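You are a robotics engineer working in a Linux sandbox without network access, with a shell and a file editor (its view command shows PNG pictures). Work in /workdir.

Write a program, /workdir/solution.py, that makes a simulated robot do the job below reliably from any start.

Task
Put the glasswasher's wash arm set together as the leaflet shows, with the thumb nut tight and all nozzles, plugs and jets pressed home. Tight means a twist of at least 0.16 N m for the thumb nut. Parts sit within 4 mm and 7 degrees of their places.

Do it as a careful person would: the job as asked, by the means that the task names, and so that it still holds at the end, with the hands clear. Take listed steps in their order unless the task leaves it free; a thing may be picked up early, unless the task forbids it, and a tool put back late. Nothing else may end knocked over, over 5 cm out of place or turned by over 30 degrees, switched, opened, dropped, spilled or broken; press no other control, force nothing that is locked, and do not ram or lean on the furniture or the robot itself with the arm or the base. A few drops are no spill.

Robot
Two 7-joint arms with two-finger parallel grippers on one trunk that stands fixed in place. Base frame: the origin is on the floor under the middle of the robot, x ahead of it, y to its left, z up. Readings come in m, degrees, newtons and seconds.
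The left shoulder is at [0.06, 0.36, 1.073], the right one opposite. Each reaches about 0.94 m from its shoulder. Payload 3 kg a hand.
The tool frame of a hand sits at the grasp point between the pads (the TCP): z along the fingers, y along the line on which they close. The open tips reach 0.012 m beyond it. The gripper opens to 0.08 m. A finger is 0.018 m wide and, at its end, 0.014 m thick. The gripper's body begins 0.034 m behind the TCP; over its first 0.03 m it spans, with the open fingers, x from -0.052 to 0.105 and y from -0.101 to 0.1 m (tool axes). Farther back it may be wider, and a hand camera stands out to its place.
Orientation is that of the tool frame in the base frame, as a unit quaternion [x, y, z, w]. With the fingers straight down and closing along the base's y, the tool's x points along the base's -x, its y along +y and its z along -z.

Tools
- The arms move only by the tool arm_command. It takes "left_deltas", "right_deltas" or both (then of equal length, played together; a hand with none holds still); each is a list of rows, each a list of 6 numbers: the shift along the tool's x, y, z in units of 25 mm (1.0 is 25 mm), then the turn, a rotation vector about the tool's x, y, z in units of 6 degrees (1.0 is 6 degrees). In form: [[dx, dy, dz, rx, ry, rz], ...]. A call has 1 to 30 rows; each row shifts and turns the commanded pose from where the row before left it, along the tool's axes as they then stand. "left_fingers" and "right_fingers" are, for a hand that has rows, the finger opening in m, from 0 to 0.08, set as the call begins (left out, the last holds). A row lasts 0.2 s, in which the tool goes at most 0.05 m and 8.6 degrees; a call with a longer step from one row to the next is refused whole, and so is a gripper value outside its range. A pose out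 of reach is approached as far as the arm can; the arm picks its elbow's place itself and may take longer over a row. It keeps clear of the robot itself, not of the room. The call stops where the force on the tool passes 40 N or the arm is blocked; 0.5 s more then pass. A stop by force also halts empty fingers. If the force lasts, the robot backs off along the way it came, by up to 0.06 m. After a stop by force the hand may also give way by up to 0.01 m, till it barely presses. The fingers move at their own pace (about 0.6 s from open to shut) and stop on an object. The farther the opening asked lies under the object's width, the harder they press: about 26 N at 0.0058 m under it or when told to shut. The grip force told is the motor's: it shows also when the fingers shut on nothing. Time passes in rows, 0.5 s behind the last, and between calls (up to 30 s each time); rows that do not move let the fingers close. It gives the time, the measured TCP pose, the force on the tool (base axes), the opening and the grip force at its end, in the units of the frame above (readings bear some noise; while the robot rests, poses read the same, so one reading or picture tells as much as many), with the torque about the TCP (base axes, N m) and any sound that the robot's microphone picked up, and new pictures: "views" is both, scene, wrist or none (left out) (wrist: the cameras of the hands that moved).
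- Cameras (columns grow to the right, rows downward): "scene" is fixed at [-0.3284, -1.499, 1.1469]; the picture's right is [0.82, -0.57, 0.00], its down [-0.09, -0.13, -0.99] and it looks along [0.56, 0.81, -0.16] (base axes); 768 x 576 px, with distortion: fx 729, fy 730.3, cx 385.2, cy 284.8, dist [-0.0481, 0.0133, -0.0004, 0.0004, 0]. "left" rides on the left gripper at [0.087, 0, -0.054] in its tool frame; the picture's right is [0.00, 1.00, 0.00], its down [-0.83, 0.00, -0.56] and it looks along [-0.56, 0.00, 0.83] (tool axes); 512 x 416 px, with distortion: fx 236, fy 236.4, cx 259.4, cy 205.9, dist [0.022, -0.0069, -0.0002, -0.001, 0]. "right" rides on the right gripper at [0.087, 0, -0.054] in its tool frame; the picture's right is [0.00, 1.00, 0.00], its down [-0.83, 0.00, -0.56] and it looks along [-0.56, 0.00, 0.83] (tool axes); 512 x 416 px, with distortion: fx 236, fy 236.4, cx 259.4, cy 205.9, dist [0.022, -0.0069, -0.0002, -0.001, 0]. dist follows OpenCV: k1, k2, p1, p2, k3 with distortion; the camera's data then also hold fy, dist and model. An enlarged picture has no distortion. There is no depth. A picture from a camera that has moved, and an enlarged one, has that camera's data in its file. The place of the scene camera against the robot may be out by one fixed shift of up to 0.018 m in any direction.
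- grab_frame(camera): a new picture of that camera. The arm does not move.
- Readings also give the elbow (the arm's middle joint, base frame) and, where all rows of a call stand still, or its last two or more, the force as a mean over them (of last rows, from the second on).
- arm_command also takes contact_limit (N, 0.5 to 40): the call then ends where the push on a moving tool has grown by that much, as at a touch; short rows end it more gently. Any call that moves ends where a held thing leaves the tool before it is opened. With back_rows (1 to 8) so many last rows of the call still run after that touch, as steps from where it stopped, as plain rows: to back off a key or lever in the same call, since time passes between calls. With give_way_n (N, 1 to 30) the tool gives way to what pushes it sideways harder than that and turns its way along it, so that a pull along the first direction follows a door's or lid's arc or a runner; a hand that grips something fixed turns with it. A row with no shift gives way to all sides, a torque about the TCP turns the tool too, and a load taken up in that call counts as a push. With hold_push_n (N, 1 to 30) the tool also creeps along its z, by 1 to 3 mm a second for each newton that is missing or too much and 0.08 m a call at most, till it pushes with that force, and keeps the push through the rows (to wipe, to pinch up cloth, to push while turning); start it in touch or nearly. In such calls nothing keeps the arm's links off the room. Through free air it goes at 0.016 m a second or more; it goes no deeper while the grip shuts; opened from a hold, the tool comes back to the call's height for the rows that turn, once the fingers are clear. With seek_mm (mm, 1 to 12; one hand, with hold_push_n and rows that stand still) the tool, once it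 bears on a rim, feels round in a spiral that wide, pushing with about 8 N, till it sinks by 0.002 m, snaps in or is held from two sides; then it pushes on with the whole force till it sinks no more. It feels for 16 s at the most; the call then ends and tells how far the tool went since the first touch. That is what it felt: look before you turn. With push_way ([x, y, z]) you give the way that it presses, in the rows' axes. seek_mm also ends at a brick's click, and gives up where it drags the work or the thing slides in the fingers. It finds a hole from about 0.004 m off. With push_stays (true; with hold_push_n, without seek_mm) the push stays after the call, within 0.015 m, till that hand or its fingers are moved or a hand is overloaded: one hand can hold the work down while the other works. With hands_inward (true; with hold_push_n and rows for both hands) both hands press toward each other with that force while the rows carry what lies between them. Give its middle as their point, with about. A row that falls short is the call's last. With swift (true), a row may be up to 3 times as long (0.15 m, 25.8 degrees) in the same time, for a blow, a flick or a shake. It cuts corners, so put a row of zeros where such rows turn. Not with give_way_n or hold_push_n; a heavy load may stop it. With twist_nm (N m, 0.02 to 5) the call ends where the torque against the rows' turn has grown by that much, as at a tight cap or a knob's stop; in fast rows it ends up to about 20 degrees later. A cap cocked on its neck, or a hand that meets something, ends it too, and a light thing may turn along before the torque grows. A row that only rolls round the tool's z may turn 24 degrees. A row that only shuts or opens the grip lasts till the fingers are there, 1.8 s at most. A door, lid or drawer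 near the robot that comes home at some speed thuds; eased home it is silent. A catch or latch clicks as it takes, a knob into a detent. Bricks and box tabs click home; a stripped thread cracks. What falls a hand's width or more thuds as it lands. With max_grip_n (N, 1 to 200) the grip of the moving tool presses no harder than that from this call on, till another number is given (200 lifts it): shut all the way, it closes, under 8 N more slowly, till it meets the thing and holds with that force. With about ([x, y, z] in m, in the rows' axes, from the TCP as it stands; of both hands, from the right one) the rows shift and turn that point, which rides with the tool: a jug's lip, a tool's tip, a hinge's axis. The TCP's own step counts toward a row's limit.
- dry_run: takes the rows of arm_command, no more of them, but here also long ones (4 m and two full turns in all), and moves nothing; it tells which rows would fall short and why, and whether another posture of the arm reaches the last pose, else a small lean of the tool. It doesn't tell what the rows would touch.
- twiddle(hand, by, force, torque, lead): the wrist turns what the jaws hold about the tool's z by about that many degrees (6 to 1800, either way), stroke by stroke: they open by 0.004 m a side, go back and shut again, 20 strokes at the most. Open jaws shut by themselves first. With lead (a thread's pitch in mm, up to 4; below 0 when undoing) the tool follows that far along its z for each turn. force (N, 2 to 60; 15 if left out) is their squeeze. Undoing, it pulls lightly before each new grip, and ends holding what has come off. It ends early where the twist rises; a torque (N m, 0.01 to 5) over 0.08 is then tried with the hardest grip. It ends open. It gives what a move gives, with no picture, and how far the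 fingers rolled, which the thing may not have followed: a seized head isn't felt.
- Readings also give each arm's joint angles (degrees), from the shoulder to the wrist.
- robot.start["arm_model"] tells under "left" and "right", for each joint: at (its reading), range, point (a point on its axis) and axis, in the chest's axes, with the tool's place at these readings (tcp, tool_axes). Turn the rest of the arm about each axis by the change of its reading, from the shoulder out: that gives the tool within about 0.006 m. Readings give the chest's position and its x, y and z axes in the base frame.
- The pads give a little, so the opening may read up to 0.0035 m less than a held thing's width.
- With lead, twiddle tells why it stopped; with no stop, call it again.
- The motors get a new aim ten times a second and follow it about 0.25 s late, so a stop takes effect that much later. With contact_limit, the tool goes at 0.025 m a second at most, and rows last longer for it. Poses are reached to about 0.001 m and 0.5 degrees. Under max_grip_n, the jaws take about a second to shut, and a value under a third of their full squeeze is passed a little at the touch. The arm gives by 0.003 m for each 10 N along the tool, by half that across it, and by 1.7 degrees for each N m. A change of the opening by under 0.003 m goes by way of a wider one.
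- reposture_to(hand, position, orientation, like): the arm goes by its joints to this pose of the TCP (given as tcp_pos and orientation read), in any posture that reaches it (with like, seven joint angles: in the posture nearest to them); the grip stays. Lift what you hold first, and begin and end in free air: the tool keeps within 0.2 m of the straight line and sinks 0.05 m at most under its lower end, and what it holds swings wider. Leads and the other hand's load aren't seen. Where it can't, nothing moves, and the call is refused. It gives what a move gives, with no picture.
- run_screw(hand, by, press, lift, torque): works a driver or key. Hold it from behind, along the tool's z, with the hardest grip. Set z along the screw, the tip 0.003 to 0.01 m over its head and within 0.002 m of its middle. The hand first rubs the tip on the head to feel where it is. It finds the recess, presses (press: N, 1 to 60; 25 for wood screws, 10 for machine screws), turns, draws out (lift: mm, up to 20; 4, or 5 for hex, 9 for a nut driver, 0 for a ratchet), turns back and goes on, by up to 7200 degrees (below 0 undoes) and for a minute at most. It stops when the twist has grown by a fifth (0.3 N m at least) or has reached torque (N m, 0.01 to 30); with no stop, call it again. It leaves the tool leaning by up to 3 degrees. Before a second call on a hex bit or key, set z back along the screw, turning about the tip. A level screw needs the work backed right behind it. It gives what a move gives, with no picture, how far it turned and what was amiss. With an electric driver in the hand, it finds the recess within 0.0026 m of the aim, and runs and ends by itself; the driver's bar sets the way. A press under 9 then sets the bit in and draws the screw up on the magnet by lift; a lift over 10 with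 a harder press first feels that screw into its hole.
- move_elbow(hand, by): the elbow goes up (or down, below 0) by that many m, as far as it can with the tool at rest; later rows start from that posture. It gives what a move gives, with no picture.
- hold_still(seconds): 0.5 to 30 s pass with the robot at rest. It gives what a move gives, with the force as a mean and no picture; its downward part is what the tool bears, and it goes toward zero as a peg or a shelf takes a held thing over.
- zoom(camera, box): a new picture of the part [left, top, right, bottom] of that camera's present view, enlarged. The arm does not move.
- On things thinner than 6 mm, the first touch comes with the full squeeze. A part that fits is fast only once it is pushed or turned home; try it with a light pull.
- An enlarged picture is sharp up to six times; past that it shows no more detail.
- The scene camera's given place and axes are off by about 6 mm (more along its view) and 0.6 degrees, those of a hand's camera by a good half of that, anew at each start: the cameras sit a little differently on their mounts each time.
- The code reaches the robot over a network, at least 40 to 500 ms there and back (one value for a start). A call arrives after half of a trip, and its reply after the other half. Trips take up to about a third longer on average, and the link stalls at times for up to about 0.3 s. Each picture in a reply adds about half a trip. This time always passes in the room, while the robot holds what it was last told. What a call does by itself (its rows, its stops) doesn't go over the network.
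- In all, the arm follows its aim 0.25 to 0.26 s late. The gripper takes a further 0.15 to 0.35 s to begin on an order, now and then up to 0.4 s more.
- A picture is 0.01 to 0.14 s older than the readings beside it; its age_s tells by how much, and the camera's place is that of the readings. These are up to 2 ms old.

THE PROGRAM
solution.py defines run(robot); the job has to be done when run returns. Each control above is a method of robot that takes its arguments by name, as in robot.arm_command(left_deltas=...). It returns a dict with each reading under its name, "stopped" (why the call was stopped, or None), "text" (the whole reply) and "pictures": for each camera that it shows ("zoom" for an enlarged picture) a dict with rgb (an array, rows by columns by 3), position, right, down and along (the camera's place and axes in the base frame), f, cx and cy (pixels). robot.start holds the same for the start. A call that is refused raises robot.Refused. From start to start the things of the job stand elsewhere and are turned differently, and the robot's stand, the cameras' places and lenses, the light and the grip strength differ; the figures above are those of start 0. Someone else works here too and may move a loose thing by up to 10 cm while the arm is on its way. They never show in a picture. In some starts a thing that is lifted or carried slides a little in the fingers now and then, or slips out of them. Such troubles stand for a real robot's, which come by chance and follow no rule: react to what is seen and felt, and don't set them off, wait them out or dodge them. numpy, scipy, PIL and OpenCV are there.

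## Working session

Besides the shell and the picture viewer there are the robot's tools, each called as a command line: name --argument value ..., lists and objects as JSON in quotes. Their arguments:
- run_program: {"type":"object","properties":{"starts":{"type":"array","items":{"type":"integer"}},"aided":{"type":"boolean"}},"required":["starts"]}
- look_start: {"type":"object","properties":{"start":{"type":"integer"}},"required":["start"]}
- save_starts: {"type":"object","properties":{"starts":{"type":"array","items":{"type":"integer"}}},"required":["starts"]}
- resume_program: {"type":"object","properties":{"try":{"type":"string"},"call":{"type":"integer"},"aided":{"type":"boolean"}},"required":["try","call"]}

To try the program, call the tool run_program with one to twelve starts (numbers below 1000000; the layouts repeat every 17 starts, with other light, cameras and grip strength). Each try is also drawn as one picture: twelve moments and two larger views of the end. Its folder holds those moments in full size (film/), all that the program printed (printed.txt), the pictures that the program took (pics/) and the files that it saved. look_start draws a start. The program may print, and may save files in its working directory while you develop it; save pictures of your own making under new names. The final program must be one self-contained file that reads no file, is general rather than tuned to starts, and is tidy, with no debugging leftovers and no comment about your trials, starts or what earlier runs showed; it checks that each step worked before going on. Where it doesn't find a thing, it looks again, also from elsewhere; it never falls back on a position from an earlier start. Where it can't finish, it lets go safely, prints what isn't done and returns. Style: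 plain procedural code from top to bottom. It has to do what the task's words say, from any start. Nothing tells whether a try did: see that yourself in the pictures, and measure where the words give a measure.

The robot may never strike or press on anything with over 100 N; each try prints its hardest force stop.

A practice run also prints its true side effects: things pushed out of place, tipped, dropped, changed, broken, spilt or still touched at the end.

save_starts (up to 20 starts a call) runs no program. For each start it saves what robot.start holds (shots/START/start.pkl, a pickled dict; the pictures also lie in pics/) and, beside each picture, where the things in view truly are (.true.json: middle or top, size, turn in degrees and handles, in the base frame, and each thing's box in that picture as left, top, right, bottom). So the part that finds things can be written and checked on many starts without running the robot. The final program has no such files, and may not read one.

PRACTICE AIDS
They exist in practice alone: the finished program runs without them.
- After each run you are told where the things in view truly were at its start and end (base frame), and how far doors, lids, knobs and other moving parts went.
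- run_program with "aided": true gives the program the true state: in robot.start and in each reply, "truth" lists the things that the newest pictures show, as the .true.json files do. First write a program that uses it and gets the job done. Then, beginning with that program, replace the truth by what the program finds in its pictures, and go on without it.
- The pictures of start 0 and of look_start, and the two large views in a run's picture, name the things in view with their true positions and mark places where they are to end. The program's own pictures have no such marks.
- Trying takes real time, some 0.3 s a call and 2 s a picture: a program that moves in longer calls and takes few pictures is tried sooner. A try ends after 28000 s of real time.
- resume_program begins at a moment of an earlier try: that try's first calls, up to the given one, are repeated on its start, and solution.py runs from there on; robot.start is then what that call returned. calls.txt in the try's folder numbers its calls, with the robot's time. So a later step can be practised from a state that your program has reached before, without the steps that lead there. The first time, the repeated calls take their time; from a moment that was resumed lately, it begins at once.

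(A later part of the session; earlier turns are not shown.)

run_program --starts '[18,20,21,22,24,25,28,30,31,33]' --aided true

```text
start 18: the program ran to its end; ended at 673 s after 326 calls; force stops 0; side effects: none; picture: runs/015_start18/film.png
truly, at the start (base frame, m): spindle hub middle [0.571, 0.126, 0.787], turned -45.0 degrees; intake strainer middle [0.422, 0.349, 0.754], turned 0.0 degrees; bearing ring middle [0.426, 0.206, 0.744], turned 8.0 degrees; bearing ring middle [0.364, 0.24, 0.744], turned 158.0 degrees; wash arm middle [0.555, 0.49, 0.765], turned 0.0 degrees; rinse arm middle [0.555, 0.417, 0.759], turned 0.0 degrees; thumb nut middle [0.575, 0.284, 0.758], turned 28.0 degrees; wash nozzle middle [0.564, -0.301, 0.756], turned -144.0 degrees; wash nozzle middle [0.582, -0.226, 0.756], turned 17.0 degrees; wash nozzle middle [0.504, -0.234, 0.756], turned 38.0 degrees; wash nozzle middle [0.589, -0.017, 0.752], turned 22.0 degrees; wash nozzle middle [0.513, -0.169, 0.756], turned 83.0 degrees; wash nozzle middle [0.664, -0.312, 0.756], turned 61.0 degrees; flushing plug middle [0.774, -0.165, 0.751], turned -158.0 degrees; flushing plug middle [0.615, -0.318, 0.755], turned 56.0 degrees; rinse jet middle [0.423, 0.133, 0.751], turned 24.0 degrees
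truly, at the end (base frame, m): spindle hub middle [0.571, 0.126, 0.787], turned -45.0 degrees; intake strainer middle [0.527, 0.349, 0.754], turned -58.0 degrees; bearing ring middle [0.426, 0.206, 0.744], turned 8.0 degrees; bearing ring middle [0.364, 0.24, 0.744], turned 158.0 degrees; wash arm middle [0.555, 0.49, 0.765], turned 0.0 degrees; rinse arm middle [0.555, 0.417, 0.759], turned 0.0 degrees; thumb nut middle [0.575, 0.284, 0.758], turned 28.0 degrees; wash nozzle middle [0.564, -0.301, 0.756], turned -144.0 degrees; wash nozzle middle [0.582, -0.226, 0.756], turned 17.0 degrees; wash nozzle middle [0.504, -0.234, 0.756], turned 38.0 degrees; wash nozzle middle [0.589, -0.017, 0.752], turned 22.0 degrees; wash nozzle middle [0.513, -0.169, 0.756], turned 83.0 degrees; wash nozzle middle [0.664, -0.312, 0.756], turned 61.0 degrees; flushing plug middle [0.774, -0.165, 0.751], turned -158.0 degrees; flushing plug middle [0.615, -0.318, 0.755], turned 56.0 degrees; rinse jet middle [0.366, 0.187, 0.751], turned -138.0 degrees
Trouble: the hub is not where it was.
Trouble: the hub is not where it was.
Trouble: the hub is not where it was.
Trouble: the hub is not where it was.
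Trouble: the hub is not where it was.
Trouble: the hub is not where it was.
Trouble: the hub is not where it was.
Stopped: too many attempts have failed. Not fitted: 1 x wash arm, 1 x rinse arm, 1 x strainer, 6 x nozzle, 2 x plug, 4 x jet, 1 x nut, 2 x ring.

start 20: the program ran to its end; ended at 580 s after 324 calls; force stops 0; side effects: none; picture: runs/015_start20/film.png
truly, at the start (base frame, m): spindle hub middle [0.593, 0.063, 0.787], turned 15.0 degrees; intake strainer middle [0.705, 0.285, 0.754], turned -90.0 degrees; bearing ring middle [0.582, 0.322, 0.748], turned 147.0 degrees; bearing ring middle [0.457, 0.098, 0.744], turned 93.0 degrees; wash arm middle [0.517, 0.376, 0.767], turned -123.0 degrees; rinse arm middle [0.536, 0.2, 0.752], turned -4.0 degrees; thumb nut middle [0.444, -0.077, 0.754], turned -117.0 degrees; wash nozzle middle [0.75, -0.431, 0.752], turned -122.0 degrees; wash nozzle middle [0.678, -0.296, 0.756], turned -138.0 degrees; wash nozzle middle [0.459, -0.362, 0.756], turned -66.0 degrees; wash nozzle middle [0.539, -0.229, 0.756], turned 145.0 degrees; wash nozzle middle [0.616, -0.143, 0.756], turned 50.0 degrees; wash nozzle middle [0.512, -0.142, 0.756], turned 42.0 degrees; flushing plug middle [0.471, -0.235, 0.755], turned 135.0 degrees; flushing plug middle [0.466, -0.173, 0.755], turned 73.0 degrees; rinse jet middle [0.418, -0.411, 0.751], turned -2.0 degrees
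truly, at the end (base frame, m): spindle hub middle [0.593, 0.063, 0.787], turned 15.0 degrees; intake strainer middle [0.654, 0.301, 0.754], turned -153.0 degrees; bearing ring middle [0.582, 0.322, 0.748], turned 147.0 degrees; bearing ring middle [0.457, 0.098, 0.744], turned 93.0 degrees; wash arm middle [0.517, 0.376, 0.767], turned -123.0 degrees; rinse arm middle [0.536, 0.2, 0.747], turned -2.0 degrees; thumb nut middle [0.444, -0.077, 0.754], turned -117.0 degrees; wash nozzle middle [0.75, -0.431, 0.752], turned -122.0 degrees; wash nozzle middle [0.678, -0.296, 0.756], turned -138.0 degrees; wash nozzle middle [0.459, -0.362, 0.756], turned -66.0 degrees; wash nozzle middle [0.539, -0.229, 0.756], turned 145.0 degrees; wash nozzle middle [0.616, -0.143, 0.756], turned 50.0 degrees; wash nozzle middle [0.512, -0.142, 0.756], turned 42.0 degrees; flushing plug middle [0.471, -0.235, 0.755], turned 135.0 degrees; flushing plug middle [0.466, -0.173, 0.755], turned 73.0 degrees; rinse jet middle [0.418, -0.411, 0.751], turned -2.0 degrees
Trouble: the hub is not where it was.
Trouble: the hub is not where it was.
Trouble: the hub is not where it was.
Trouble: the hub is not where it was.
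Trouble: the hub is not where it was.
Trouble: the hub is not where it was.
Trouble: the hub is not where it was.
Stopped: too many attempts have failed. Not fitted: 1 x wash arm, 1 x rinse arm, 1 x strainer, 6 x nozzle, 2 x plug, 4 x jet, 1 x nut, 2 x ring.

start 21: the program ran to its end; ended at 610 s after 338 calls; force stops 0; side effects: none; picture: runs/015_start21/film.png
truly, at the start (base frame, m): spindle hub middle [0.608, -0.043, 0.787], turned -101.0 degrees; intake strainer middle [0.467, -0.003, 0.75], turned 88.0 degrees; bearing ring middle [0.671, -0.18, 0.744], turned -23.0 degrees; bearing ring middle [0.401, -0.019, 0.744], turned 68.0 degrees; wash arm middle [0.648, 0.328, 0.767], turned 174.0 degrees; rinse arm middle [0.519, 0.247, 0.756], turned -177.0 degrees; thumb nut middle [0.5, 0.111, 0.758], turned 78.0 degrees; wash nozzle middle [0.416, -0.192, 0.752], turned -124.0 degrees; wash nozzle middle [0.372, -0.53, 0.752], turned -69.0 degrees; wash nozzle middle [0.832, -0.336, 0.752], turned -4.0 degrees; wash nozzle middle [0.429, -0.152, 0.752], turned 49.0 degrees; wash nozzle middle [0.533, -0.431, 0.756], turned -43.0 degrees; wash nozzle middle [0.574, -0.584, 0.752], turned 92.0 degrees; flushing plug middle [0.612, -0.258, 0.751], turned 97.0 degrees; flushing plug middle [0.584, -0.51, 0.755], turned -115.0 degrees; rinse jet middle [0.379, -0.067, 0.751], turned 32.0 degrees
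truly, at the end (base frame, m): spindle hub middle [0.608, -0.043, 0.787], turned -101.0 degrees; intake strainer middle [0.555, 0.174, 0.754], turned 62.0 degrees; bearing ring middle [0.671, -0.18, 0.744], turned -23.0 degrees; bearing ring middle [0.401, -0.019, 0.744], turned 68.0 degrees; wash arm middle [0.648, 0.328, 0.767], turned 174.0 degrees; rinse arm middle [0.519, 0.247, 0.756], turned -177.0 degrees; thumb nut middle [0.5, 0.111, 0.758], turned 78.0 degrees; wash nozzle middle [0.416, -0.192, 0.752], turned -124.0 degrees; wash nozzle middle [0.372, -0.53, 0.752], turned -69.0 degrees; wash nozzle middle [0.832, -0.336, 0.752], turned -4.0 degrees; wash nozzle middle [0.429, -0.152, 0.752], turned 49.0 degrees; wash nozzle middle [0.533, -0.431, 0.756], turned -43.0 degrees; wash nozzle middle [0.574, -0.584, 0.752], turned 92.0 degrees; flushing plug middle [0.612, -0.258, 0.751], turned 97.0 degrees; flushing plug middle [0.584, -0.51, 0.755], turned -115.0 degrees; rinse jet middle [0.379, -0.067, 0.751], turned 32.0 degrees
Trouble: the hub is not where it was.
Trouble: the hub is not where it was.
Trouble: the hub is not where it was.
Trouble: the hub is not where it was.
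Trouble: the hub is not where it was.
Trouble: the hub is not where it was.
Trouble: the hub is not where it was.
Stopped: too many attempts have failed. Not fitted: 1 x wash arm, 1 x rinse arm, 1 x strainer, 6 x nozzle, 2 x plug, 4 x jet, 1 x nut, 2 x ring.

start 22: the program ran to its end; ended at 661 s after 335 calls; force stops 0; side effects: none; picture: runs/015_start22/film.png
truly, at the start (base frame, m): spindle hub middle [0.555, -0.066, 0.787], turned -6.0 degrees; intake strainer middle [0.637, 0.089, 0.75], turned -69.0 degrees; bearing ring middle [0.431, 0.248, 0.748], turned 12.0 degrees; bearing ring middle [0.5, 0.242, 0.748], turned 159.0 degrees; wash arm middle [0.6, 0.427, 0.763], turned -159.0 degrees; rinse arm middle [0.685, 0.24, 0.76], turned -12.0 degrees; thumb nut middle [0.4, -0.013, 0.754], turned -41.0 degrees; wash nozzle middle [0.363, -0.529, 0.752], turned 32.0 degrees; wash nozzle middle [0.607, -0.2, 0.752], turned -99.0 degrees; wash nozzle middle [0.454, -0.311, 0.756], turned 60.0 degrees; wash nozzle middle [0.482, -0.514, 0.752], turned -2.0 degrees; wash nozzle middle [0.682, -0.012, 0.752], turned -146.0 degrees; wash nozzle middle [0.389, -0.19, 0.747], turned -174.0 degrees; flushing plug middle [0.492, -0.398, 0.755], turned -155.0 degrees; flushing plug middle [0.349, -0.215, 0.751], turned -155.0 degrees; rinse jet middle [0.7, -0.18, 0.751], turned 104.0 degrees
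truly, at the end (base frame, m): spindle hub middle [0.555, -0.066, 0.787], turned -6.0 degrees; intake strainer middle [0.552, 0.2, 0.754], turned -8.0 degrees; bearing ring middle [0.431, 0.248, 0.748], turned 12.0 degrees; bearing ring middle [0.5, 0.242, 0.748], turned 159.0 degrees; wash arm middle [0.6, 0.427, 0.763], turned -159.0 degrees; rinse arm middle [0.685, 0.24, 0.76], turned -12.0 degrees; thumb nut middle [0.4, -0.013, 0.754], turned -41.0 degrees; wash nozzle middle [0.363, -0.529, 0.752], turned 32.0 degrees; wash nozzle middle [0.607, -0.2, 0.752], turned -99.0 degrees; wash nozzle middle [0.454, -0.311, 0.756], turned 60.0 degrees; wash nozzle middle [0.482, -0.514, 0.752], turned -2.0 degrees; wash nozzle middle [0.682, -0.012, 0.752], turned -146.0 degrees; wash nozzle middle [0.389, -0.19, 0.747], turned -174.0 degrees; flushing plug middle [0.492, -0.398, 0.755], turned -155.0 degrees; flushing plug middle [0.349, -0.215, 0.751], turned -155.0 degrees; rinse jet middle [0.7, -0.18, 0.751], turned 104.0 degrees
Trouble: the hub is not where it was.
Trouble: the hub is not where it was.
Trouble: the hub is not where it was.
Trouble: the hub is not where it was.
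Trouble: the hub is not where it was.
Trouble: the hub is not where it was.
Trouble: the hub is not where it was.
Stopped: too many attempts have failed. Not fitted: 1 x wash arm, 1 x rinse arm, 1 x strainer, 6 x nozzle, 2 x plug, 4 x jet, 1 x nut, 2 x ring.

start 24: the program ran to its end; ended at 575 s after 333 calls; force stops 0; side effects: none; picture: runs/015_start24/film.png
truly, at the start (base frame, m): spindle hub middle [0.458, 0.099, 0.787], turned -92.0 degrees; intake strainer middle [0.57, 0.372, 0.754], turned 69.0 degrees; bearing ring middle [0.319, 0.036, 0.744], turned 138.0 degrees; bearing ring middle [0.398, 0.232, 0.744], turned -173.0 degrees; wash arm middle [0.506, 0.575, 0.764], turned 43.0 degrees; rinse arm middle [0.425, 0.328, 0.758], turned -76.0 degrees; thumb nut middle [0.321, 0.253, 0.754], turned -85.0 degrees; wash nozzle middle [0.428, -0.174, 0.756], turned -78.0 degrees; wash nozzle middle [0.263, -0.098, 0.752], turned 177.0 degrees; wash nozzle middle [0.338, -0.164, 0.756], turned -166.0 degrees; wash nozzle middle [0.331, -0.012, 0.752], turned 124.0 degrees; wash nozzle middle [0.532, -0.111, 0.756], turned 163.0 degrees; wash nozzle middle [0.262, -0.242, 0.752], turned -76.0 degrees; flushing plug middle [0.329, -0.084, 0.755], turned 124.0 degrees; flushing plug middle [0.327, -0.307, 0.755], turned 62.0 degrees; rinse jet middle [0.373, -0.028, 0.751], turned -30.0 degrees
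truly, at the end (base frame, m): spindle hub middle [0.458, 0.099, 0.787], turned -92.0 degrees; intake strainer middle [0.503, 0.35, 0.754], turned 53.0 degrees; bearing ring middle [0.319, 0.036, 0.744], turned 138.0 degrees; bearing ring middle [0.398, 0.232, 0.744], turned -173.0 degrees; wash arm middle [0.506, 0.575, 0.764], turned 43.0 degrees; rinse arm middle [0.425, 0.328, 0.758], turned -76.0 degrees; thumb nut middle [0.321, 0.253, 0.754], turned -85.0 degrees; wash nozzle middle [0.428, -0.174, 0.756], turned -78.0 degrees; wash nozzle middle [0.263, -0.098, 0.752], turned 177.0 degrees; wash nozzle middle [0.338, -0.164, 0.756], turned -166.0 degrees; wash nozzle middle [0.331, -0.012, 0.752], turned 124.0 degrees; wash nozzle middle [0.532, -0.111, 0.756], turned 163.0 degrees; wash nozzle middle [0.262, -0.242, 0.752], turned -76.0 degrees; flushing plug middle [0.329, -0.084, 0.755], turned 124.0 degrees; flushing plug middle [0.327, -0.307, 0.755], turned 62.0 degrees; rinse jet middle [0.373, -0.028, 0.751], turned -30.0 degrees
Trouble: the hub is not where it was.
Trouble: the hub is not where it was.
Trouble: the hub is not where it was.
Trouble: the hub is not where it was.
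Trouble: the hub is not where it was.
Trouble: the hub is not where it was.
Trouble: the hub is not where it was.
Stopped: too many attempts have failed. Not fitted: 1 x wash arm, 1 x rinse arm, 1 x strainer, 6 x nozzle, 2 x plug, 4 x jet, 1 x nut, 2 x ring.

start 25: the program ran to its end; ended at 802 s after 473 calls; force stops 0; side effects: none; picture: runs/015_start25/film.png
truly, at the start (base frame, m): spindle hub middle [0.641, 0.053, 0.787], turned -89.0 degrees; intake strainer middle [0.716, 0.191, 0.75], turned 147.0 degrees; bearing ring middle [0.517, -0.025, 0.744], turned 40.0 degrees; bearing ring middle [0.692, 0.333, 0.748], turned 54.0 degrees; wash arm middle [0.629, 0.511, 0.763], turned -170.0 degrees; rinse arm middle [0.627, 0.279, 0.758], turned 90.0 degrees; thumb nut middle [0.489, 0.174, 0.754], turned 177.0 degrees; wash nozzle middle [0.51, -0.078, 0.752], turned 83.0 degrees; wash nozzle middle [0.503, -0.422, 0.747], turned -179.0 degrees; wash nozzle middle [0.744, -0.061, 0.752], turned 65.0 degrees; wash nozzle middle [0.456, -0.221, 0.752], turned -63.0 degrees; wash nozzle middle [0.689, -0.291, 0.756], turned 148.0 degrees; wash nozzle middle [0.516, -0.295, 0.756], turned -80.0 degrees; flushing plug middle [0.527, -0.133, 0.755], turned 33.0 degrees; flushing plug middle [0.784, -0.226, 0.755], turned -147.0 degrees; rinse jet middle [0.733, -0.094, 0.746], turned -178.0 degrees
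truly, at the end (base frame, m): spindle hub middle [0.641, 0.053, 0.787], turned -89.0 degrees; intake strainer middle [0.553, 0.276, 0.754], turned -93.0 degrees; bearing ring middle [0.517, -0.025, 0.744], turned 40.0 degrees; bearing ring middle [0.692, 0.333, 0.748], turned 54.0 degrees; wash arm middle [0.629, 0.511, 0.763], turned -170.0 degrees; rinse arm middle [0.627, 0.28, 0.758], turned 90.0 degrees; thumb nut middle [0.489, 0.174, 0.754], turned 177.0 degrees; wash nozzle middle [0.51, -0.078, 0.752], turned 83.0 degrees; wash nozzle middle [0.503, -0.422, 0.747], turned -179.0 degrees; wash nozzle middle [0.744, -0.061, 0.752], turned 65.0 degrees; wash nozzle middle [0.456, -0.221, 0.752], turned -63.0 degrees; wash nozzle middle [0.689, -0.291, 0.756], turned 148.0 degrees; wash nozzle middle [0.516, -0.295, 0.756], turned -80.0 degrees; flushing plug middle [0.527, -0.133, 0.755], turned 33.0 degrees; flushing plug middle [0.784, -0.226, 0.755], turned -147.0 degrees; rinse jet middle [0.733, -0.094, 0.746], turned -178.0 degrees
Trouble: the hub is not where it was.
Trouble: the right hand was stopped on its way (out of reach).
Trouble: the hub is not where it was.
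Trouble: the hub is not where it was.
Trouble: the hub is not where it was.
Trouble: the hub is not where it was.
Trouble: the hub is not where it was.
Stopped: too many attempts have failed. Not fitted: 1 x wash arm, 1 x rinse arm, 1 x strainer, 6 x nozzle, 2 x plug, 4 x jet, 1 x nut, 2 x ring.

start 28: the program ran to its end; ended at 657 s after 326 calls; force stops 0; side effects: none; picture: runs/015_start28/film.png
truly, at the start (base frame, m): spindle hub middle [0.459, 0.065, 0.787], turned 96.0 degrees; intake strainer middle [0.62, 0.258, 0.754], turned 94.0 degrees; bearing ring middle [0.328, 0.041, 0.744], turned -100.0 degrees; bearing ring middle [0.382, 0.444, 0.748], turned -78.0 degrees; wash arm middle [0.558, 0.495, 0.767], turned -164.0 degrees; rinse arm middle [0.55, 0.406, 0.757], turned 0.0 degrees; thumb nut middle [0.503, 0.249, 0.758], turned -13.0 degrees; wash nozzle middle [0.652, -0.217, 0.756], turned 95.0 degrees; wash nozzle middle [0.6, 0.07, 0.752], turned 140.0 degrees; wash nozzle middle [0.4, -0.061, 0.747], turned -5.0 degrees; wash nozzle middle [0.559, -0.228, 0.756], turned 118.0 degrees; flushing plug middle [0.417, -0.214, 0.755], turned -93.0 degrees; flushing plug middle [0.55, -0.371, 0.755], turned -165.0 degrees; rinse jet middle [0.601, -0.04, 0.751], turned 143.0 degrees; rinse jet middle [0.713, -0.237, 0.751], turned -60.0 degrees; rinse jet middle [0.521, -0.102, 0.751], turned -129.0 degrees
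truly, at the end (base frame, m): spindle hub middle [0.459, 0.065, 0.787], turned 96.0 degrees; intake strainer middle [0.48, 0.323, 0.754], turned -132.0 degrees; bearing ring middle [0.328, 0.041, 0.744], turned -100.0 degrees; bearing ring middle [0.382, 0.444, 0.748], turned -78.0 degrees; wash arm middle [0.558, 0.495, 0.767], turned -164.0 degrees; rinse arm middle [0.55, 0.406, 0.757], turned 0.0 degrees; thumb nut middle [0.503, 0.249, 0.758], turned -13.0 degrees; wash nozzle middle [0.652, -0.217, 0.756], turned 95.0 degrees; wash nozzle middle [0.355, -0.246, 0.756], turned -161.0 degrees; wash nozzle middle [0.399, -0.354, 0.756], turned -153.0 degrees; wash nozzle middle [0.6, 0.07, 0.752], turned 140.0 degrees; wash nozzle middle [0.4, -0.061, 0.747], turned -5.0 degrees; wash nozzle middle [0.559, -0.228, 0.756], turned 118.0 degrees; flushing plug middle [0.417, -0.214, 0.755], turned -93.0 degrees; flushing plug middle [0.55, -0.371, 0.755], turned -165.0 degrees; rinse jet middle [0.601, -0.04, 0.751], turned 143.0 degrees
Trouble: the hub is not where it was.
Trouble: the hub is not where it was.
Trouble: the hub is not where it was.
Trouble: the hub is not where it was.
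Trouble: the hub is not where it was.
Trouble: the hub is not where it was.
Trouble: the hub is not where it was.
Stopped: too many attempts have failed. Not fitted: 1 x wash arm, 1 x rinse arm, 1 x strainer, 6 x nozzle, 2 x plug, 4 x jet, 1 x nut, 2 x ring.

start 30: the program ran to its end; ended at 1370 s after 672 calls; force stops 0; side effects: none; picture: runs/015_start30/film.png
truly, at the start (base frame, m): spindle hub middle [0.606, 0.101, 0.787], turned 173.0 degrees; intake strainer middle [0.453, 0.103, 0.75], turned 90.0 degrees; bearing ring middle [0.428, 0.029, 0.744], turned -52.0 degrees; bearing ring middle [0.554, 0.247, 0.748], turned 70.0 degrees; wash arm middle [0.602, 0.508, 0.764], turned 13.0 degrees; rinse arm middle [0.363, 0.284, 0.751], turned 90.0 degrees; thumb nut middle [0.575, 0.315, 0.758], turned -94.0 degrees; wash nozzle middle [0.616, -0.448, 0.752], turned -47.0 degrees; wash nozzle middle [0.534, -0.049, 0.752], turned 92.0 degrees; wash nozzle middle [0.519, -0.012, 0.752], turned -157.0 degrees; wash nozzle middle [0.412, -0.07, 0.752], turned 37.0 degrees; wash nozzle middle [0.555, -0.207, 0.756], turned -141.0 degrees; wash nozzle middle [0.78, -0.229, 0.747], turned 116.0 degrees; flushing plug middle [0.402, -0.313, 0.755], turned -145.0 degrees; flushing plug middle [0.677, -0.457, 0.751], turned -115.0 degrees; rinse jet middle [0.566, -0.313, 0.755], turned 130.0 degrees
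truly, at the end (base frame, m): spindle hub middle [0.606, 0.101, 0.787], turned 173.0 degrees; intake strainer middle [0.606, 0.102, 0.762], turned 105.0 degrees; bearing ring middle [0.606, 0.101, 0.778], turned -38.0 degrees; bearing ring middle [0.555, 0.401, 0.748], turned 114.0 degrees; wash arm middle [0.605, 0.101, 0.795], turned -60.0 degrees; rinse arm middle [0.793, 0.444, 0.751], turned -60.0 degrees; thumb nut middle [0.575, 0.315, 0.758], turned -94.0 degrees; wash nozzle middle [0.616, -0.448, 0.752], turned -47.0 degrees; wash nozzle middle [0.534, -0.049, 0.752], turned 92.0 degrees; wash nozzle middle [0.519, -0.012, 0.752], turned -157.0 degrees; wash nozzle middle [0.412, -0.07, 0.752], turned 37.0 degrees; wash nozzle middle [0.555, -0.207, 0.756], turned -141.0 degrees; wash nozzle middle [0.78, -0.229, 0.747], turned 116.0 degrees; flushing plug middle [0.402, -0.313, 0.755], turned -145.0 degrees; flushing plug middle [0.677, -0.457, 0.751], turned -115.0 degrees; rinse jet middle [0.566, -0.313, 0.755], turned 130.0 degrees
Trouble: the hub is not where it was.
Trouble: the ring caught on the spindle.
Trouble: the rinse arm is not where it was.
Trouble: the fingers met something on their way down.
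Trouble: the rinse arm is not where it was.
Trouble: the rinse arm is not where it was.
Trouble: the rinse arm is not where it was.
Trouble: the rinse arm is not where it was.
Trouble: the rinse arm is not where it was.
Stopped: too many attempts have failed. Not fitted: 1 x rinse arm, 6 x nozzle, 2 x plug, 4 x jet, 1 x nut, 1 x ring.

start 31: the program ran to its end; ended at 582 s after 326 calls; force stops 0; side effects: none; picture: runs/015_start31/film.png
truly, at the start (base frame, m): spindle hub middle [0.547, 0.024, 0.787], turned -175.0 degrees; intake strainer middle [0.576, 0.309, 0.754], turned 2.0 degrees; bearing ring middle [0.498, 0.154, 0.744], turned 65.0 degrees; bearing ring middle [0.511, 0.56, 0.744], turned 35.0 degrees; wash arm middle [0.526, 0.437, 0.766], turned 0.0 degrees; rinse arm middle [0.327, 0.186, 0.747], turned -82.0 degrees; thumb nut middle [0.399, 0.108, 0.754], turned -84.0 degrees; wash nozzle middle [0.414, 0.028, 0.752], turned -46.0 degrees; wash nozzle middle [0.514, -0.268, 0.756], turned 49.0 degrees; wash nozzle middle [0.638, -0.3, 0.756], turned 52.0 degrees; wash nozzle middle [0.699, -0.208, 0.752], turned 0.0 degrees; wash nozzle middle [0.437, -0.049, 0.752], turned -120.0 degrees; flushing plug middle [0.583, -0.378, 0.755], turned -105.0 degrees; flushing plug middle [0.455, -0.246, 0.756], turned -118.0 degrees; rinse jet middle [0.372, -0.323, 0.755], turned -74.0 degrees; rinse jet middle [0.57, -0.13, 0.755], turned -6.0 degrees
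truly, at the end (base frame, m): spindle hub middle [0.547, 0.024, 0.787], turned -175.0 degrees; intake strainer middle [0.503, 0.299, 0.754], turned 40.0 degrees; bearing ring middle [0.498, 0.154, 0.744], turned 65.0 degrees; bearing ring middle [0.511, 0.56, 0.744], turned 35.0 degrees; wash arm middle [0.526, 0.437, 0.766], turned 0.0 degrees; rinse arm middle [0.327, 0.186, 0.747], turned -82.0 degrees; thumb nut middle [0.399, 0.108, 0.754], turned -84.0 degrees; wash nozzle middle [0.414, 0.028, 0.752], turned -46.0 degrees; wash nozzle middle [0.327, -0.276, 0.752], turned 130.0 degrees; wash nozzle middle [0.514, -0.268, 0.756], turned 49.0 degrees; wash nozzle middle [0.638, -0.3, 0.756], turned 52.0 degrees; wash nozzle middle [0.699, -0.208, 0.752], turned 0.0 degrees; wash nozzle middle [0.437, -0.049, 0.752], turned -120.0 degrees; flushing plug middle [0.583, -0.378, 0.755], turned -105.0 degrees; flushing plug middle [0.455, -0.246, 0.756], turned -118.0 degrees; rinse jet middle [0.316, -0.314, 0.751], turned -72.0 degrees
Trouble: the hub is not where it was.
Trouble: the hub is not where it was.
Trouble: the hub is not where it was.
Trouble: the hub is not where it was.
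Trouble: the hub is not where it was.
Trouble: the hub is not where it was.
Trouble: the hub is not where it was.
Stopped: too many attempts have failed. Not fitted: 1 x wash arm, 1 x rinse arm, 1 x strainer, 6 x nozzle, 2 x plug, 4 x jet, 1 x nut, 2 x ring.

start 33: the program ran to its end; ended at 584 s after 331 calls; force stops 0; side effects: none; picture: runs/015_start33/film.png
truly, at the start (base frame, m): spindle hub middle [0.643, -0.001, 0.787], turned -95.0 degrees; intake strainer middle [0.767, 0.296, 0.754], turned -23.0 degrees; bearing ring middle [0.661, 0.127, 0.744], turned 110.0 degrees; bearing ring middle [0.49, 0.095, 0.744], turned 172.0 degrees; wash arm middle [0.675, 0.429, 0.767], turned -8.0 degrees; rinse arm middle [0.585, 0.238, 0.757], turned -11.0 degrees; thumb nut middle [0.507, 0.151, 0.754], turned -176.0 degrees; wash nozzle middle [0.504, -0.075, 0.752], turned -112.0 degrees; wash nozzle middle [0.773, -0.062, 0.752], turned 97.0 degrees; wash nozzle middle [0.736, -0.246, 0.756], turned -132.0 degrees; wash nozzle middle [0.617, -0.122, 0.752], turned -108.0 degrees; wash nozzle middle [0.748, -0.371, 0.756], turned -11.0 degrees; wash nozzle middle [0.476, -0.455, 0.752], turned 144.0 degrees; flushing plug middle [0.473, 0.05, 0.751], turned 180.0 degrees; flushing plug middle [0.524, -0.026, 0.751], turned 0.0 degrees; rinse jet middle [0.804, -0.383, 0.755], turned 47.0 degrees
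truly, at the end (base frame, m): spindle hub middle [0.643, -0.001, 0.787], turned -95.0 degrees; intake strainer middle [0.653, 0.312, 0.754], turned -42.0 degrees; bearing ring middle [0.661, 0.127, 0.744], turned 110.0 degrees; bearing ring middle [0.49, 0.095, 0.744], turned 172.0 degrees; wash arm middle [0.675, 0.429, 0.767], turned -8.0 degrees; rinse arm middle [0.585, 0.238, 0.757], turned -11.0 degrees; thumb nut middle [0.507, 0.151, 0.754], turned -176.0 degrees; wash nozzle middle [0.504, -0.075, 0.752], turned -112.0 degrees; wash nozzle middle [0.773, -0.062, 0.752], turned 97.0 degrees; wash nozzle middle [0.736, -0.246, 0.756], turned -132.0 degrees; wash nozzle middle [0.617, -0.122, 0.752], turned -108.0 degrees; wash nozzle middle [0.748, -0.371, 0.756], turned -11.0 degrees; wash nozzle middle [0.476, -0.455, 0.752], turned 144.0 degrees; flushing plug middle [0.473, 0.05, 0.751], turned 180.0 degrees; flushing plug middle [0.524, -0.026, 0.751], turned 0.0 degrees; rinse jet middle [0.804, -0.383, 0.755], turned 47.0 degrees
Trouble: the hub is not where it was.
Trouble: the hub is not where it was.
Trouble: the hub is not where it was.
Trouble: the hub is not where it was.
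Trouble: the hub is not where it was.
Trouble: the hub is not where it was.
Trouble: the hub is not where it was.
Stopped: too many attempts have failed. Not fitted: 1 x wash arm, 1 x rinse arm, 1 x strainer, 6 x nozzle, 2 x plug, 4 x jet, 1 x nut, 2 x ring.
```

```bash
cd /workdir; grep -n "fit sight_spindle\|fit sees_hub\|fit measure_hub\|TROUBLE" runs/015_start18/log.txt | cut -c1-150 | head -12; echo; grep -n "fit sight_spindle\|TROUBLE\|> slide_on\|< height" runs/015_start30/log.txt | cut -c1-170 | head -40; for s in 20 21 22 24 25 28 31 33; do grep "fit sight_spindle" runs/015_start$s/log.txt | head -2 | cut -c1-120; done
```

```text
51:  fit measure_hub hub v[11, 12] s=0.56 d[1.2, 0.5, 0.0] r[-0.0, -0.0, -0.0] err[-0.3, -1.2, 0.1]
68:  fit sees_hub hub v[15] s=0.55 d[0.2, 2.4, 0.0] r[0.0, 0.0, 0.0] err[-0.1, 1.3, 0.1]
70:  fit sight_spindle spindle v[16] s=0.00 d[3.9, 2.7, 0.0] r[0.0, 0.0, -0.0] 
71:  !! TROUBLE slide_on the hub is not where it was
113:  fit measure_hub hub v[21, 22] s=0.51 d[0.1, 0.0, 0.0] r[-0.0, -0.0, -0.0] err[-0.2, -1.2, 0.1]
130:  fit sees_hub hub v[25] s=0.57 d[-0.4, 2.3, 0.0] r[0.0, 0.0, 0.0] err[-0.5, 1.1, 0.1]
132:  fit sight_spindle spindle v[26] s=0.00 d[0.5, 1.9, -0.0] r[-0.0, 0.0, 0.0] 
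133:  !! TROUBLE slide_on the hub is not where it was
175:  fit measure_hub hub v[31, 32] s=0.51 d[0.1, 0.2, 0.0] r[-0.0, -0.0, 0.0] err[-0.0, -1.0, 0.1]
192:  fit sees_hub hub v[35] s=0.57 d[-0.7, 2.1, 0.0] r[0.0, 0.0, 0.0] err[-0.7, 1.1, 0.1]
194:  fit sight_spindle spindle v[36] s=0.00 d[3.6, 2.1, -0.0] r[-0.0, -0.0, -0.0] 
195:  !! TROUBLE slide_on the hub is not where it was

66: > slide_on left <hub [606.1, 101.3, 740.3]> P[606.1, 101.3, 752.3]z[-0.0, -0.0, 1.0]y0.0
70:  fit sight_spindle spindle v[16] s=0.00 d[1.9, -0.3, -0.0] r[0.0, -0.0, 0.0] 
71:  !! TROUBLE slide_on the hub is not where it was
128: > slide_on left <hub [605.8, 101.5, 740.3]> P[605.8, 101.5, 752.3]z[-0.0, -0.0, 1.0]y15.0
132:  fit sight_spindle spindle v[26] s=1.00 d[-0.2, -0.4, -0.0] r[0.0, -0.0, 0.0] 
147:  < height_over_seat 0.001 0.2s
163: > slide_on left <hub [605.8, 101.5, 740.3]> P[605.8, 101.5, 774.3]z[-0.0, -0.0, 1.0]y-0.0
167:  fit sight_spindle spindle v[32] s=0.83 d[-0.4, -0.3, 0.0] r[0.0, 0.0, -0.0] 
172:  fit sight_spindle spindle v[33] s=0.86 d[-0.2, 0.2, 0.0] r[0.0, 0.0, -0.0] 
185:   !! TROUBLE twist_past the ring caught on the spindle
242: > slide_on left <hub [606.0, 101.2, 740.3]> P[606.0, 101.2, 774.3]z[-0.0, -0.0, 1.0]y15.0
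246:  fit sight_spindle spindle v[43] s=0.84 d[-0.8, 0.2, 0.0] r[0.0, 0.0, -0.0] 
251:  fit sight_spindle spindle v[44] s=0.89 d[-0.3, 0.3, 0.0] r[0.0, 0.0, 0.0] 
263:  < height_over_seat 0.0001 0.2s
281: > slide_on left <hub [606.0, 101.2, 740.3]> P[606.0, 101.2, 782.3]z[0.0, 0.0, 1.0]y-60.0
285:  fit sight_spindle spindle v[50] s=0.71 d[-0.6, 0.5, -0.0] r[-0.0, -0.0, 0.0] 
300:  < height_over_seat -0.0002 0.2s
309:  !! TROUBLE inspect_side the rinse arm is not where it was
486:  !! TROUBLE take the fingers met something on their way down
528:   !! TROUBLE examine the rinse arm is not where it was
620:   !! TROUBLE examine the rinse arm is not where it was
767:  !! TROUBLE inspect_side the rinse arm is not where it was
882:   !! TROUBLE examine the rinse arm is not where it was
924:   !! TROUBLE examine the rinse arm is not where it was
  fit sight_spindle spindle v[16] s=0.00 d[4.8, -0.3, -0.0] r[0.0, 0.0, -0.0] 
  fit sight_spindle spindle v[26] s=0.00 d[4.4, -1.5, -0.0] r[-0.0, 0.0, -0.0] 
  fit sight_spindle spindle v[16] s=0.00 d[4.9, -3.3, 0.0] r[0.0, -0.0, 0.0] 
  fit sight_spindle spindle v[26] s=0.00 d[4.3, -3.1, 0.0] r[0.0, 0.0, -0.0] 
  fit sight_spindle spindle v[16] s=0.00 d[4.0, -0.5, -0.0] r[-0.0, -0.0, 0.0] 
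  fit sight_spindle spindle v[26] s=0.00 d[1.5, -0.6, -0.0] r[-0.0, 0.0, -0.0] 
  fit sight_spindle spindle v[16] s=0.00 d[0.8, 1.0, 0.0] r[-0.0, -0.0, 0.0] 
  fit sight_spindle spindle v[26] s=0.00 d[3.7, 0.6, 0.0] r[0.0, 0.0, 0.0] 
  fit sight_spindle spindle v[16] s=0.00 d[0.5, -0.8, -0.0] r[0.0, 0.0, 0.0] 
  fit sight_spindle spindle v[33] s=0.00 d[2.2, -1.4, 0.0] r[-0.0, 0.0, 0.0] 
  fit sight_spindle spindle v[16] s=0.00 d[1.4, -1.6, 0.0] r[-0.0, 0.0, 0.0] 
  fit sight_spindle spindle v[26] s=0.00 d[1.1, -1.0, -0.0] r[-0.0, 0.0, -0.0] 
  fit sight_spindle spindle v[16] s=0.00 d[4.8, 0.9, 0.0] r[0.0, -0.0, -0.0] 
  fit sight_spindle spindle v[26] s=0.00 d[0.5, 1.1, 0.0] r[-0.0, 0.0, 0.0] 
  fit sight_spindle spindle v[16] s=0.00 d[1.8, -4.6, 0.0] r[0.0, 0.0, -0.0] 
  fit sight_spindle spindle v[26] s=0.00 d[1.3, -2.1, 0.0] r[-0.0, -0.0, 0.0] 
```

```bash
cd /workdir; cat src/30_camera.py src/40_fit.py; cat dev/rec.py
```

```text
# ---------------------------------------------------------------- cameras

def given_pose(picture):
    axes = np.column_stack([picture["right"], picture["down"], picture["along"]])
    return pose(picture["position"], Rotation.from_matrix(axes).as_matrix())


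def view_of(hand, picture):
    """A picture with its camera's corrected pose, the pose of the hand, and the fingers and the load in front of it."""
    given = given_pose(picture)
    tool, load = given @ inverse(rig["mount"][hand]), load_of(hand)
    in_front = [(fingers_shape(opening(hand)), tool)]
    if load:
        in_front.append((SHAPES[load["kind"]], tool @ load["in hand"]))
    rgb = np.ascontiguousarray(picture["rgb"])
    f, middle = picture["f"], np.array([picture["cx"], picture["cy"]])
    if "dist" in picture:
        lens = np.array([[f, 0, middle[0]], [0, picture["fy"], middle[1]], [0, 0, 1]])
        plain = np.array([[f, 0, middle[0]], [0, f, middle[1]], [0, 0, 1]])
        rgb = cv2.undistort(rgb, lens, np.array(picture["dist"], float), None, plain)
    return {"hand": hand, "rgb": rgb, "f": f, "middle": middle, "camera": given @ rig["correction"][hand],
            "tool": tool, "in front": in_front}


def camera_at(hand, tool):
    return tool @ rig["mount"][hand] @ rig["correction"][hand]


def project(view, points):
    local = apply(inverse(view["camera"]), points)
    return local[..., :2] / np.maximum(local[..., 2:], 0.01) * view["f"] + view["middle"]


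def rays(view, pixels):
    flat = (np.asarray(pixels, float) - view["middle"]) / view["f"]
    return np.concatenate([flat, np.ones_like(flat[..., :1])], axis=-1) @ view["camera"][:3, :3].T


def at_height(view, pixels, z):
    origin, ray = view["camera"][:3, 3], rays(view, pixels)
    return origin + ray * ((z - origin[2]) / np.minimum(ray[..., 2:], -1e-3))


def look(hand, points, margin=0.01):
    """An enlarged picture that takes in these points and a margin round them."""
    lens = rig["lens"][hand]
    size = np.array(lens["rgb"].shape[1::-1], float)
    local = apply(inverse(camera_at(hand, tcp(hand))), np.reshape(points, (-1, 3)))
    depth = np.maximum(local[:, 2:], 0.03)
    pixels = local[:, :2] / depth * lens["f"] + [lens["cx"], lens["cy"]]
    spare = margin / depth * lens["f"]
    low = np.clip((pixels - spare).min(axis=0), 0, size)
    high = np.clip((pixels + spare).max(axis=0), 0, size)
    half = size * np.clip(((high - low) / size).max(), 1 / 6, 1) / 2
    middle = np.clip((low + high) / 2, half, size - half)
    box = [int(round(v)) for v in (*(middle - half), *(middle + half))]
    return view_of(hand, call("zoom", camera=hand, box=box)["pictures"]["zoom"])


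def look_over(hand):
    """The part of the camera's field that the fingers leave free, pieced together from enlargements."""
    lens = rig["lens"][hand]
    height, width = lens["rgb"].shape[:2]
    across, down = int(0.42 * width), int(0.42 * height)
    tiles = []
    for left, top in itertools.product((width // 2 - across + 2, width // 2 - 2), (0, down - 4)):
        box = [left, top, left + across, top + down]
        tiles.append(view_of(hand, call("zoom", camera=hand, box=box)["pictures"]["zoom"]))
    whole = dict(tiles[0], rgb=np.zeros((int(1.95 * height), int(1.96 * width), 3), np.float32))
    for tile in tiles:
        scale = whole["f"] / tile["f"]
        placing = np.column_stack([scale * np.eye(2), whole["middle"] - scale * tile["middle"]])
        size = whole["rgb"].shape[1::-1]
        piece = cv2.warpAffine(tile["rgb"], placing, size, borderMode=cv2.BORDER_REPLICATE).astype(np.float32)
        covered = cv2.warpAffine(np.ones(tile["rgb"].shape[:2], np.uint8), placing, size, flags=cv2.INTER_NEAREST) > 0
        shared = covered & (whole["rgb"].min(axis=-1) > 10)
        gain = np.median(whole["rgb"][shared] / (piece[shared] + 0.5)) if shared.any() else 1
        whole["rgb"][covered] = gain * piece[covered]
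    return dict(whole, rgb=np.uint8(whole["rgb"].round().clip(0, 255)))


def look_wide(hand):
    return view_of(hand, call("grab_frame", camera=hand)["pictures"][hand])


def calibrate(hand):
    """Finds the camera's colour cast, and how it really sits on the hand from the way it sees the open fingers."""
    lens = rig["lens"][hand] = call("grab_frame", camera=hand)["pictures"][hand]
    mount = rig["mount"][hand] = inverse(tcp(hand)) @ given_pose(lens)
    rig["correction"][hand] = np.eye(4)
    colours = np.float32(lens["rgb"]).reshape(-1, 3)
    greys = colours[(colours.max(axis=1) < 250) & (colours.min(axis=1) > np.maximum(0.7 * colours.max(axis=1), 40))]
    rig["white"][hand] = np.median(greys.mean(axis=1, keepdims=True) / greys, axis=0)
    fingers = dict(fingers_shape(opening(hand)), boxes=[])
    views = []
    for edges in np.split(fingers["lines"], 2):
        view = look(hand, apply(tcp(hand), edges), 10 * MM)
        views.append({"rgb": view["rgb"], "f": view["f"], "middle": view["middle"], "camera": mount, "in front": []})
    seen, support = fit(fingers, np.eye(4), views, (9, 9, 16), 0.5, mount[:3, :3])
    rig["correction"][hand] = inverse(seen @ mount) @ mount
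    return support > 0.6


# ---------------------------------------------------------------- fitting a shape to the edges in pictures

FAINT = 0.005


def inside(shape, points, skin=0.0):
    """Which of these points, given in the shape's own frame, lie deeper than skin in its material."""
    x, y, z = np.moveaxis(points, -1, 0)
    result = np.zeros(x.shape, bool)
    if len(shape["profile"]):
        radii, heights = shape["profile"].T
        result |= np.hypot(x, y) < np.interp(z, heights, radii, left=0, right=0) - skin
    for low, high in shape["boxes"]:
        result |= ((points > low + skin) & (points < high - skin)).all(axis=-1)
    for along, radius, floor in shape["holes"]:
        result &= (np.hypot(x - along, y) > radius + skin) | (z < floor)
    return result


def outline(shape, eye, spacing):
    """Points and directions along a shape's edges as seen from the eye, in the shape's own frame."""
    lines = list(shape["lines"])
    for (r0, z0), (r1, z1) in zip(shape["profile"], shape["profile"][1:]):
        if z1 - z0 > 1.5 * MM:
            cosine = (r0 + (eye[2] - z0) * (r1 - r0) / (z1 - z0)) / max(np.hypot(*eye[:2]), 1e-6)
            for side in (-1, 1) if abs(cosine) < 1 else ():
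                way = level(bearing(eye) + side * np.degrees(np.arccos(cosine)))
                lines.append((r0 * way + z0 * UP, r1 * way + z1 * UP))
    points, ways = [], []
    for a, b in lines:
        count = int(np.clip(np.linalg.norm(b - a) / spacing, 2, 60))
        points.append(a + (np.arange(count)[:, None] + 0.5) / count * (b - a))
        ways.append(np.tile(unit(b - a), (count, 1)))
    for along, radius, z in shape["rims"]:
        count = int(np.clip(2 * np.pi * radius / spacing, 12, 120))
        angles = np.arange(count) * 2 * np.pi / count
        cos, sin = np.cos(angles), np.sin(angles)
        points.append(np.column_stack([along + radius * cos, radius * sin, np.full(count, z)]))
        ways.append(np.column_stack([-sin, cos, np.zeros(count)]))
    return np.vstack(points), np.vstack(ways)


def visible_edges(shape, place, view, blockers=()):
    """The points of a shape's edges that a view shows (base frame), with their normals in the picture."""
    eye = apply(inverse(place), view["camera"][:3, 3])
    points, ways = outline(shape, eye, 6 * np.linalg.norm(eye) / view["f"])
    ranges = np.linalg.norm(eye - points, axis=1, keepdims=True)
    steps = np.concatenate([[0.4, 0.8, 1.4, 2, 3], np.arange(4.5, 120, 3)])[:, None, None] * MM
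    sight = points + (eye - points) * np.minimum(steps / ranges, 1)
    shown = ~inside(shape, sight, 0.05 * MM).any(axis=0)
    for other, other_place in blockers:
        shown &= ~inside(other, apply(inverse(other_place) @ place, sight)).any(axis=0)
    sight = eye + (points - eye) * np.minimum(np.arange(0.06, 0.17, 0.002)[:, None, None], ranges - 0.4 * MM) / ranges
    for other, other_place in view["in front"]:
        if other is not shape:
            shown &= ~inside(other, apply(inverse(other_place) @ place, sight)).any(axis=0)
    pixels = project(view, apply(place, points))
    shown &= ((pixels > 3) & (pixels < np.array(view["rgb"].shape[1::-1]) - 4)).all(axis=1)
    along = project(view, apply(place, points + 0.1 * MM * ways)) - pixels
    normals = along[:, ::-1] * [1, -1] / np.maximum(np.linalg.norm(along, axis=1, keepdims=True), 1e-9)
    return apply(place, points[shown]), normals[shown]


def sample(image, pixels):
    """Bilinear samples at an array (rows, columns, 2) of pixels."""
    return cv2.remap(image, pixels.astype(np.float32), None, cv2.INTER_LINEAR).reshape(*pixels.shape[:2], -1)


def smooth(view):
    if "smooth" not in view:
        view["smooth"] = cv2.GaussianBlur(view["rgb"].astype(np.float32), (0, 0), 0.9)
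    return view["smooth"]


def edge_field(image):
    """The thin edges of an image as vectors at twice their angle, of a length up to one."""
    gx, gy = (cv2.Sobel(image, cv2.CV_32F, *order, scale=1 / 8) for order in ((1, 0), (0, 1)))
    cos, sin = (gx * gx - gy * gy).mean(axis=-1), 2 * (gx * gy).mean(axis=-1)
    power = np.hypot(cos, sin) + 1e-9
    angle = np.arctan2(sin, cos) / 2
    grid = np.dstack(np.meshgrid(np.arange(image.shape[1]), np.arange(image.shape[0])))
    step = np.dstack([np.cos(angle), np.sin(angle)])
    ridge = (power >= sample(power, grid + step)[..., 0]) & (power > sample(power, grid - step)[..., 0])
    faint = (FAINT * (image.mean(axis=-1) + 40)) ** 2
    return np.dstack([cos, sin]) * (ridge * power / (power ** 2 + faint ** 2))[..., None]


def blurred_edges(view, blur):
    if "edges" not in view:
        view["edges"] = edge_field(view.get("tinted", smooth(view)))
    return cv2.GaussianBlur(view["edges"], (0, 0), blur) * np.float32(2.5 * blur)


def pixel_rates(view, points, pivot, axes):
    """How the points' pixels move with shifts along the axes (m) and turns about them (degrees)."""
    motions = [np.broadcast_to(axis, points.shape) for axis in axes.T]
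    motions += [np.cross(axis, points - pivot) * np.pi / 180 for axis in axes.T]
    here = project(view, points)
    return np.stack([(project(view, points + 1e-5 * m) - here) / 1e-5 for m in motions], axis=-1)


def nudged(place, change, axes):
    rotation = Rotation.from_rotvec(axes @ change[3:], degrees=True).as_matrix()
    return pose(place[:3, 3] + axes @ change[:3], rotation @ place[:3, :3])


def search(shape, place, views, spread, axes, blockers):
    """The best of many random poses within the spread, narrowed down over a few rounds."""
    parts = []
    for view in views:
        points, normals = visible_edges(shape, place, view, blockers)
        if len(points):
            every = len(points) // 150 + 1
            points, (nx, ny) = points[::every], normals[::every].T
            rates = pixel_rates(view, points, place[:3, 3], axes) * spread
            parts.append((view, project(view, points), rates, np.column_stack([nx * nx - ny * ny, 2 * nx * ny])))
    if not parts:
        return place
    sway = np.mean([np.sqrt((rates ** 2).mean(axis=(0, 1))) for _, _, rates, _ in parts], axis=0)
    random = np.random.default_rng(0)
    changes = random.uniform(-1, 1, (2000, 6))
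    blur = 1.5
    while np.prod(np.maximum(sway / blur, 1)) > 600:
        blur *= 1.2
    while True:
        scores = 0
        for view, pixels, rates, doubled in parts:
            moved = pixels + np.einsum("pij,nj->npi", rates, changes)
            scores = scores + (sample(blurred_edges(view, blur), moved) * doubled).sum(axis=(1, 2))
        best = changes[np.argsort(-scores)[:25]]
        if blur <= 1.5:
            return nudged(place, best[0] * spread, axes)
        jitter = random.normal(size=(30, 25, 6)) * np.minimum(0.6 * blur / np.maximum(sway, 1e-9), 0.3)
        changes = np.clip(np.vstack([best, (best + jitter).reshape(-1, 6)]), -1, 1)
        blur /= 1.6


def edges_near(view, pixels, normals, reach):
    """Offsets (pixels) and strengths (0 to 1) of the edges that cross each point's normal."""
    steps = np.arange(-reach - 2, reach + 3)
    across = pixels[:, None] + steps[None, :, None] * normals[:, None]
    along = (normals[:, ::-1] * [1, -1])[:, None]
    profile = sum(sample(smooth(view), across + shift * along) for shift in (-2, 0, 2)) / 3
    slope = np.sqrt(((profile[:, 2:] - profile[:, :-2]) ** 2).mean(axis=-1)) / 2
    before, here, after = slope[:, :-2], slope[:, 1:-1], slope[:, 2:]
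    peak = (here > before) & (here >= after)
    offsets = steps[2:-2] + np.where(peak, (after - before) / np.maximum(4 * here - 2 * before - 2 * after, 1e-6), 0)
    faint = FAINT * (profile[:, 2:-2].mean(axis=-1) + 40)
    return offsets, peak * here ** 4 / (here ** 4 + faint ** 4) * (here / slope.max(axis=1, keepdims=True).clip(1e-6)) ** 0.5


def refine(shape, place, views, spread, axes, blockers, anchor):
    """Draws the shape's edges onto the nearest edges in the views. Also gives the share that found one."""
    support = 0.0
    for width in (3.0, 2.0, 1.4, 1.0):
        found = []
        for view in views:
            points, normals = visible_edges(shape, place, view, blockers)
            if len(points):
                rates = np.einsum("pi,pij->pj", normals, pixel_rates(view, points, place[:3, 3], axes))
                found.append((rates * spread, *edges_near(view, project(view, points), normals, int(3 * width) + 1)))
        if sum(len(part[0]) for part in found) < 12:
            return place, 0.0
        rates, offsets, strengths = (np.concatenate(part) for part in zip(*found))
        drift = np.concatenate([axes.T @ (place[:3, 3] - anchor[:3, 3]),
                                axes.T @ rotation_vector(place[:3, :3] @ anchor[:3, :3].T)]) / spread
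        change = np.zeros(6)
        for _ in range(6):
            match = strengths * np.exp(-0.5 * ((offsets - (rates @ change)[:, None]) / width) ** 2)
            shares = match / (match.sum(axis=1, keepdims=True) + 0.1) / (3 * width) ** 2
            change = np.linalg.solve(rates.T * shares.sum(axis=1) @ rates + 4 * np.eye(6),
                                     rates.T @ (shares * offsets).sum(axis=1) - 4 * drift)
        place = nudged(place, change * spread, axes)
        support = (strengths * (np.abs(offsets - (rates @ change)[:, None]) < 1.5)).max(axis=1).mean()
    return place, float(support)


def fit(shape, place, views, shift, tilt, axes=np.eye(3), blockers=()):
    """The pose near place at which the shape best fits the views, and how well it does (0 to 1).

    shift (mm) and tilt (degrees) say how far it may be off along and about each of the axes.
    """
    spread = np.maximum(np.concatenate([np.broadcast_to(shift, 3) * MM, np.broadcast_to(tilt, 3)]), 1e-6)
    rough = search(shape, place, views, spread, axes, blockers)
    return refine(shape, rough, views, spread, axes, blockers, place)


from off import *
class Rec:
    def __init__(s,run,start):
        s.views={}; s.fits=[]; s.states=[]; s.truth={}
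        with open(f'/workdir/runs/{run}_start{start}/rec.pkl','rb') as f:
            while True:
                try: r=pickle.load(f)
                except Exception: break
                if r['what']=='view': s.views[r['view']['id']]=r
                elif r['what']=='fit': s.fits.append(r)
                else: s.states.append(r)
    def view(s,i):
        r=s.views[i]; v=dict(r['view'],rgb=cv2.imdecode(r['jpg'],1))
        v['in front']=[(fingers_shape(v['opening']),v['tool'])]+[(SHAPES[k],p) for k,p in v.get('load',[])]; return v
    def state(s,n,tag=None):
        st=[x for x in s.states if x['n']<=n and tag in(None,x['tag'])][-1]
        st=pickle.loads(pickle.dumps(st)); bench.clear(); bench.update(st['bench']); rig.update(st['rig']); rig['reading']=st['reading']; rig.setdefault('failed',{h:[] for h in HANDS}); furnish(bench['trays']); return st
    def fits_of(s,i): return [f for f in s.fits if f['ids'] and f['ids'][-1]==i or (len(f['ids'])>1 and i in f['ids'])]
    def pic(s,i,scale=1,last=True,plain=False):
        v=s.view(i); F=[f for f in s.fits_of(i) if f['kind']!='other']
        if last: F=list({f['kind']:f for f in F}.values())
        return draw(v,[] if plain else [(SHAPES[f['kind']],f['place']) for f in F],scale=scale*512/v['rgb'].shape[1],text=f"v{i} #{s.views[i]['n']} "+' '.join(f"{f['kind']} {f['support']:.2f}" for f in F))
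if __name__=='__main__':
    # rec.py RUN START ids cols scale [plain]
    R=Rec(sys.argv[1],sys.argv[2]); ids=[]
    for p in sys.argv[3].split(','):
        a,*b=map(int,p.split('-')); ids+=range(a,(b or [a])[0]+1)
    show([R.pic(i,float(sys.argv[5]) if len(sys.argv)>5 else 1,plain=len(sys.argv)>6) for i in ids],int(sys.argv[4]) if len(sys.argv)>4 else 3)
```

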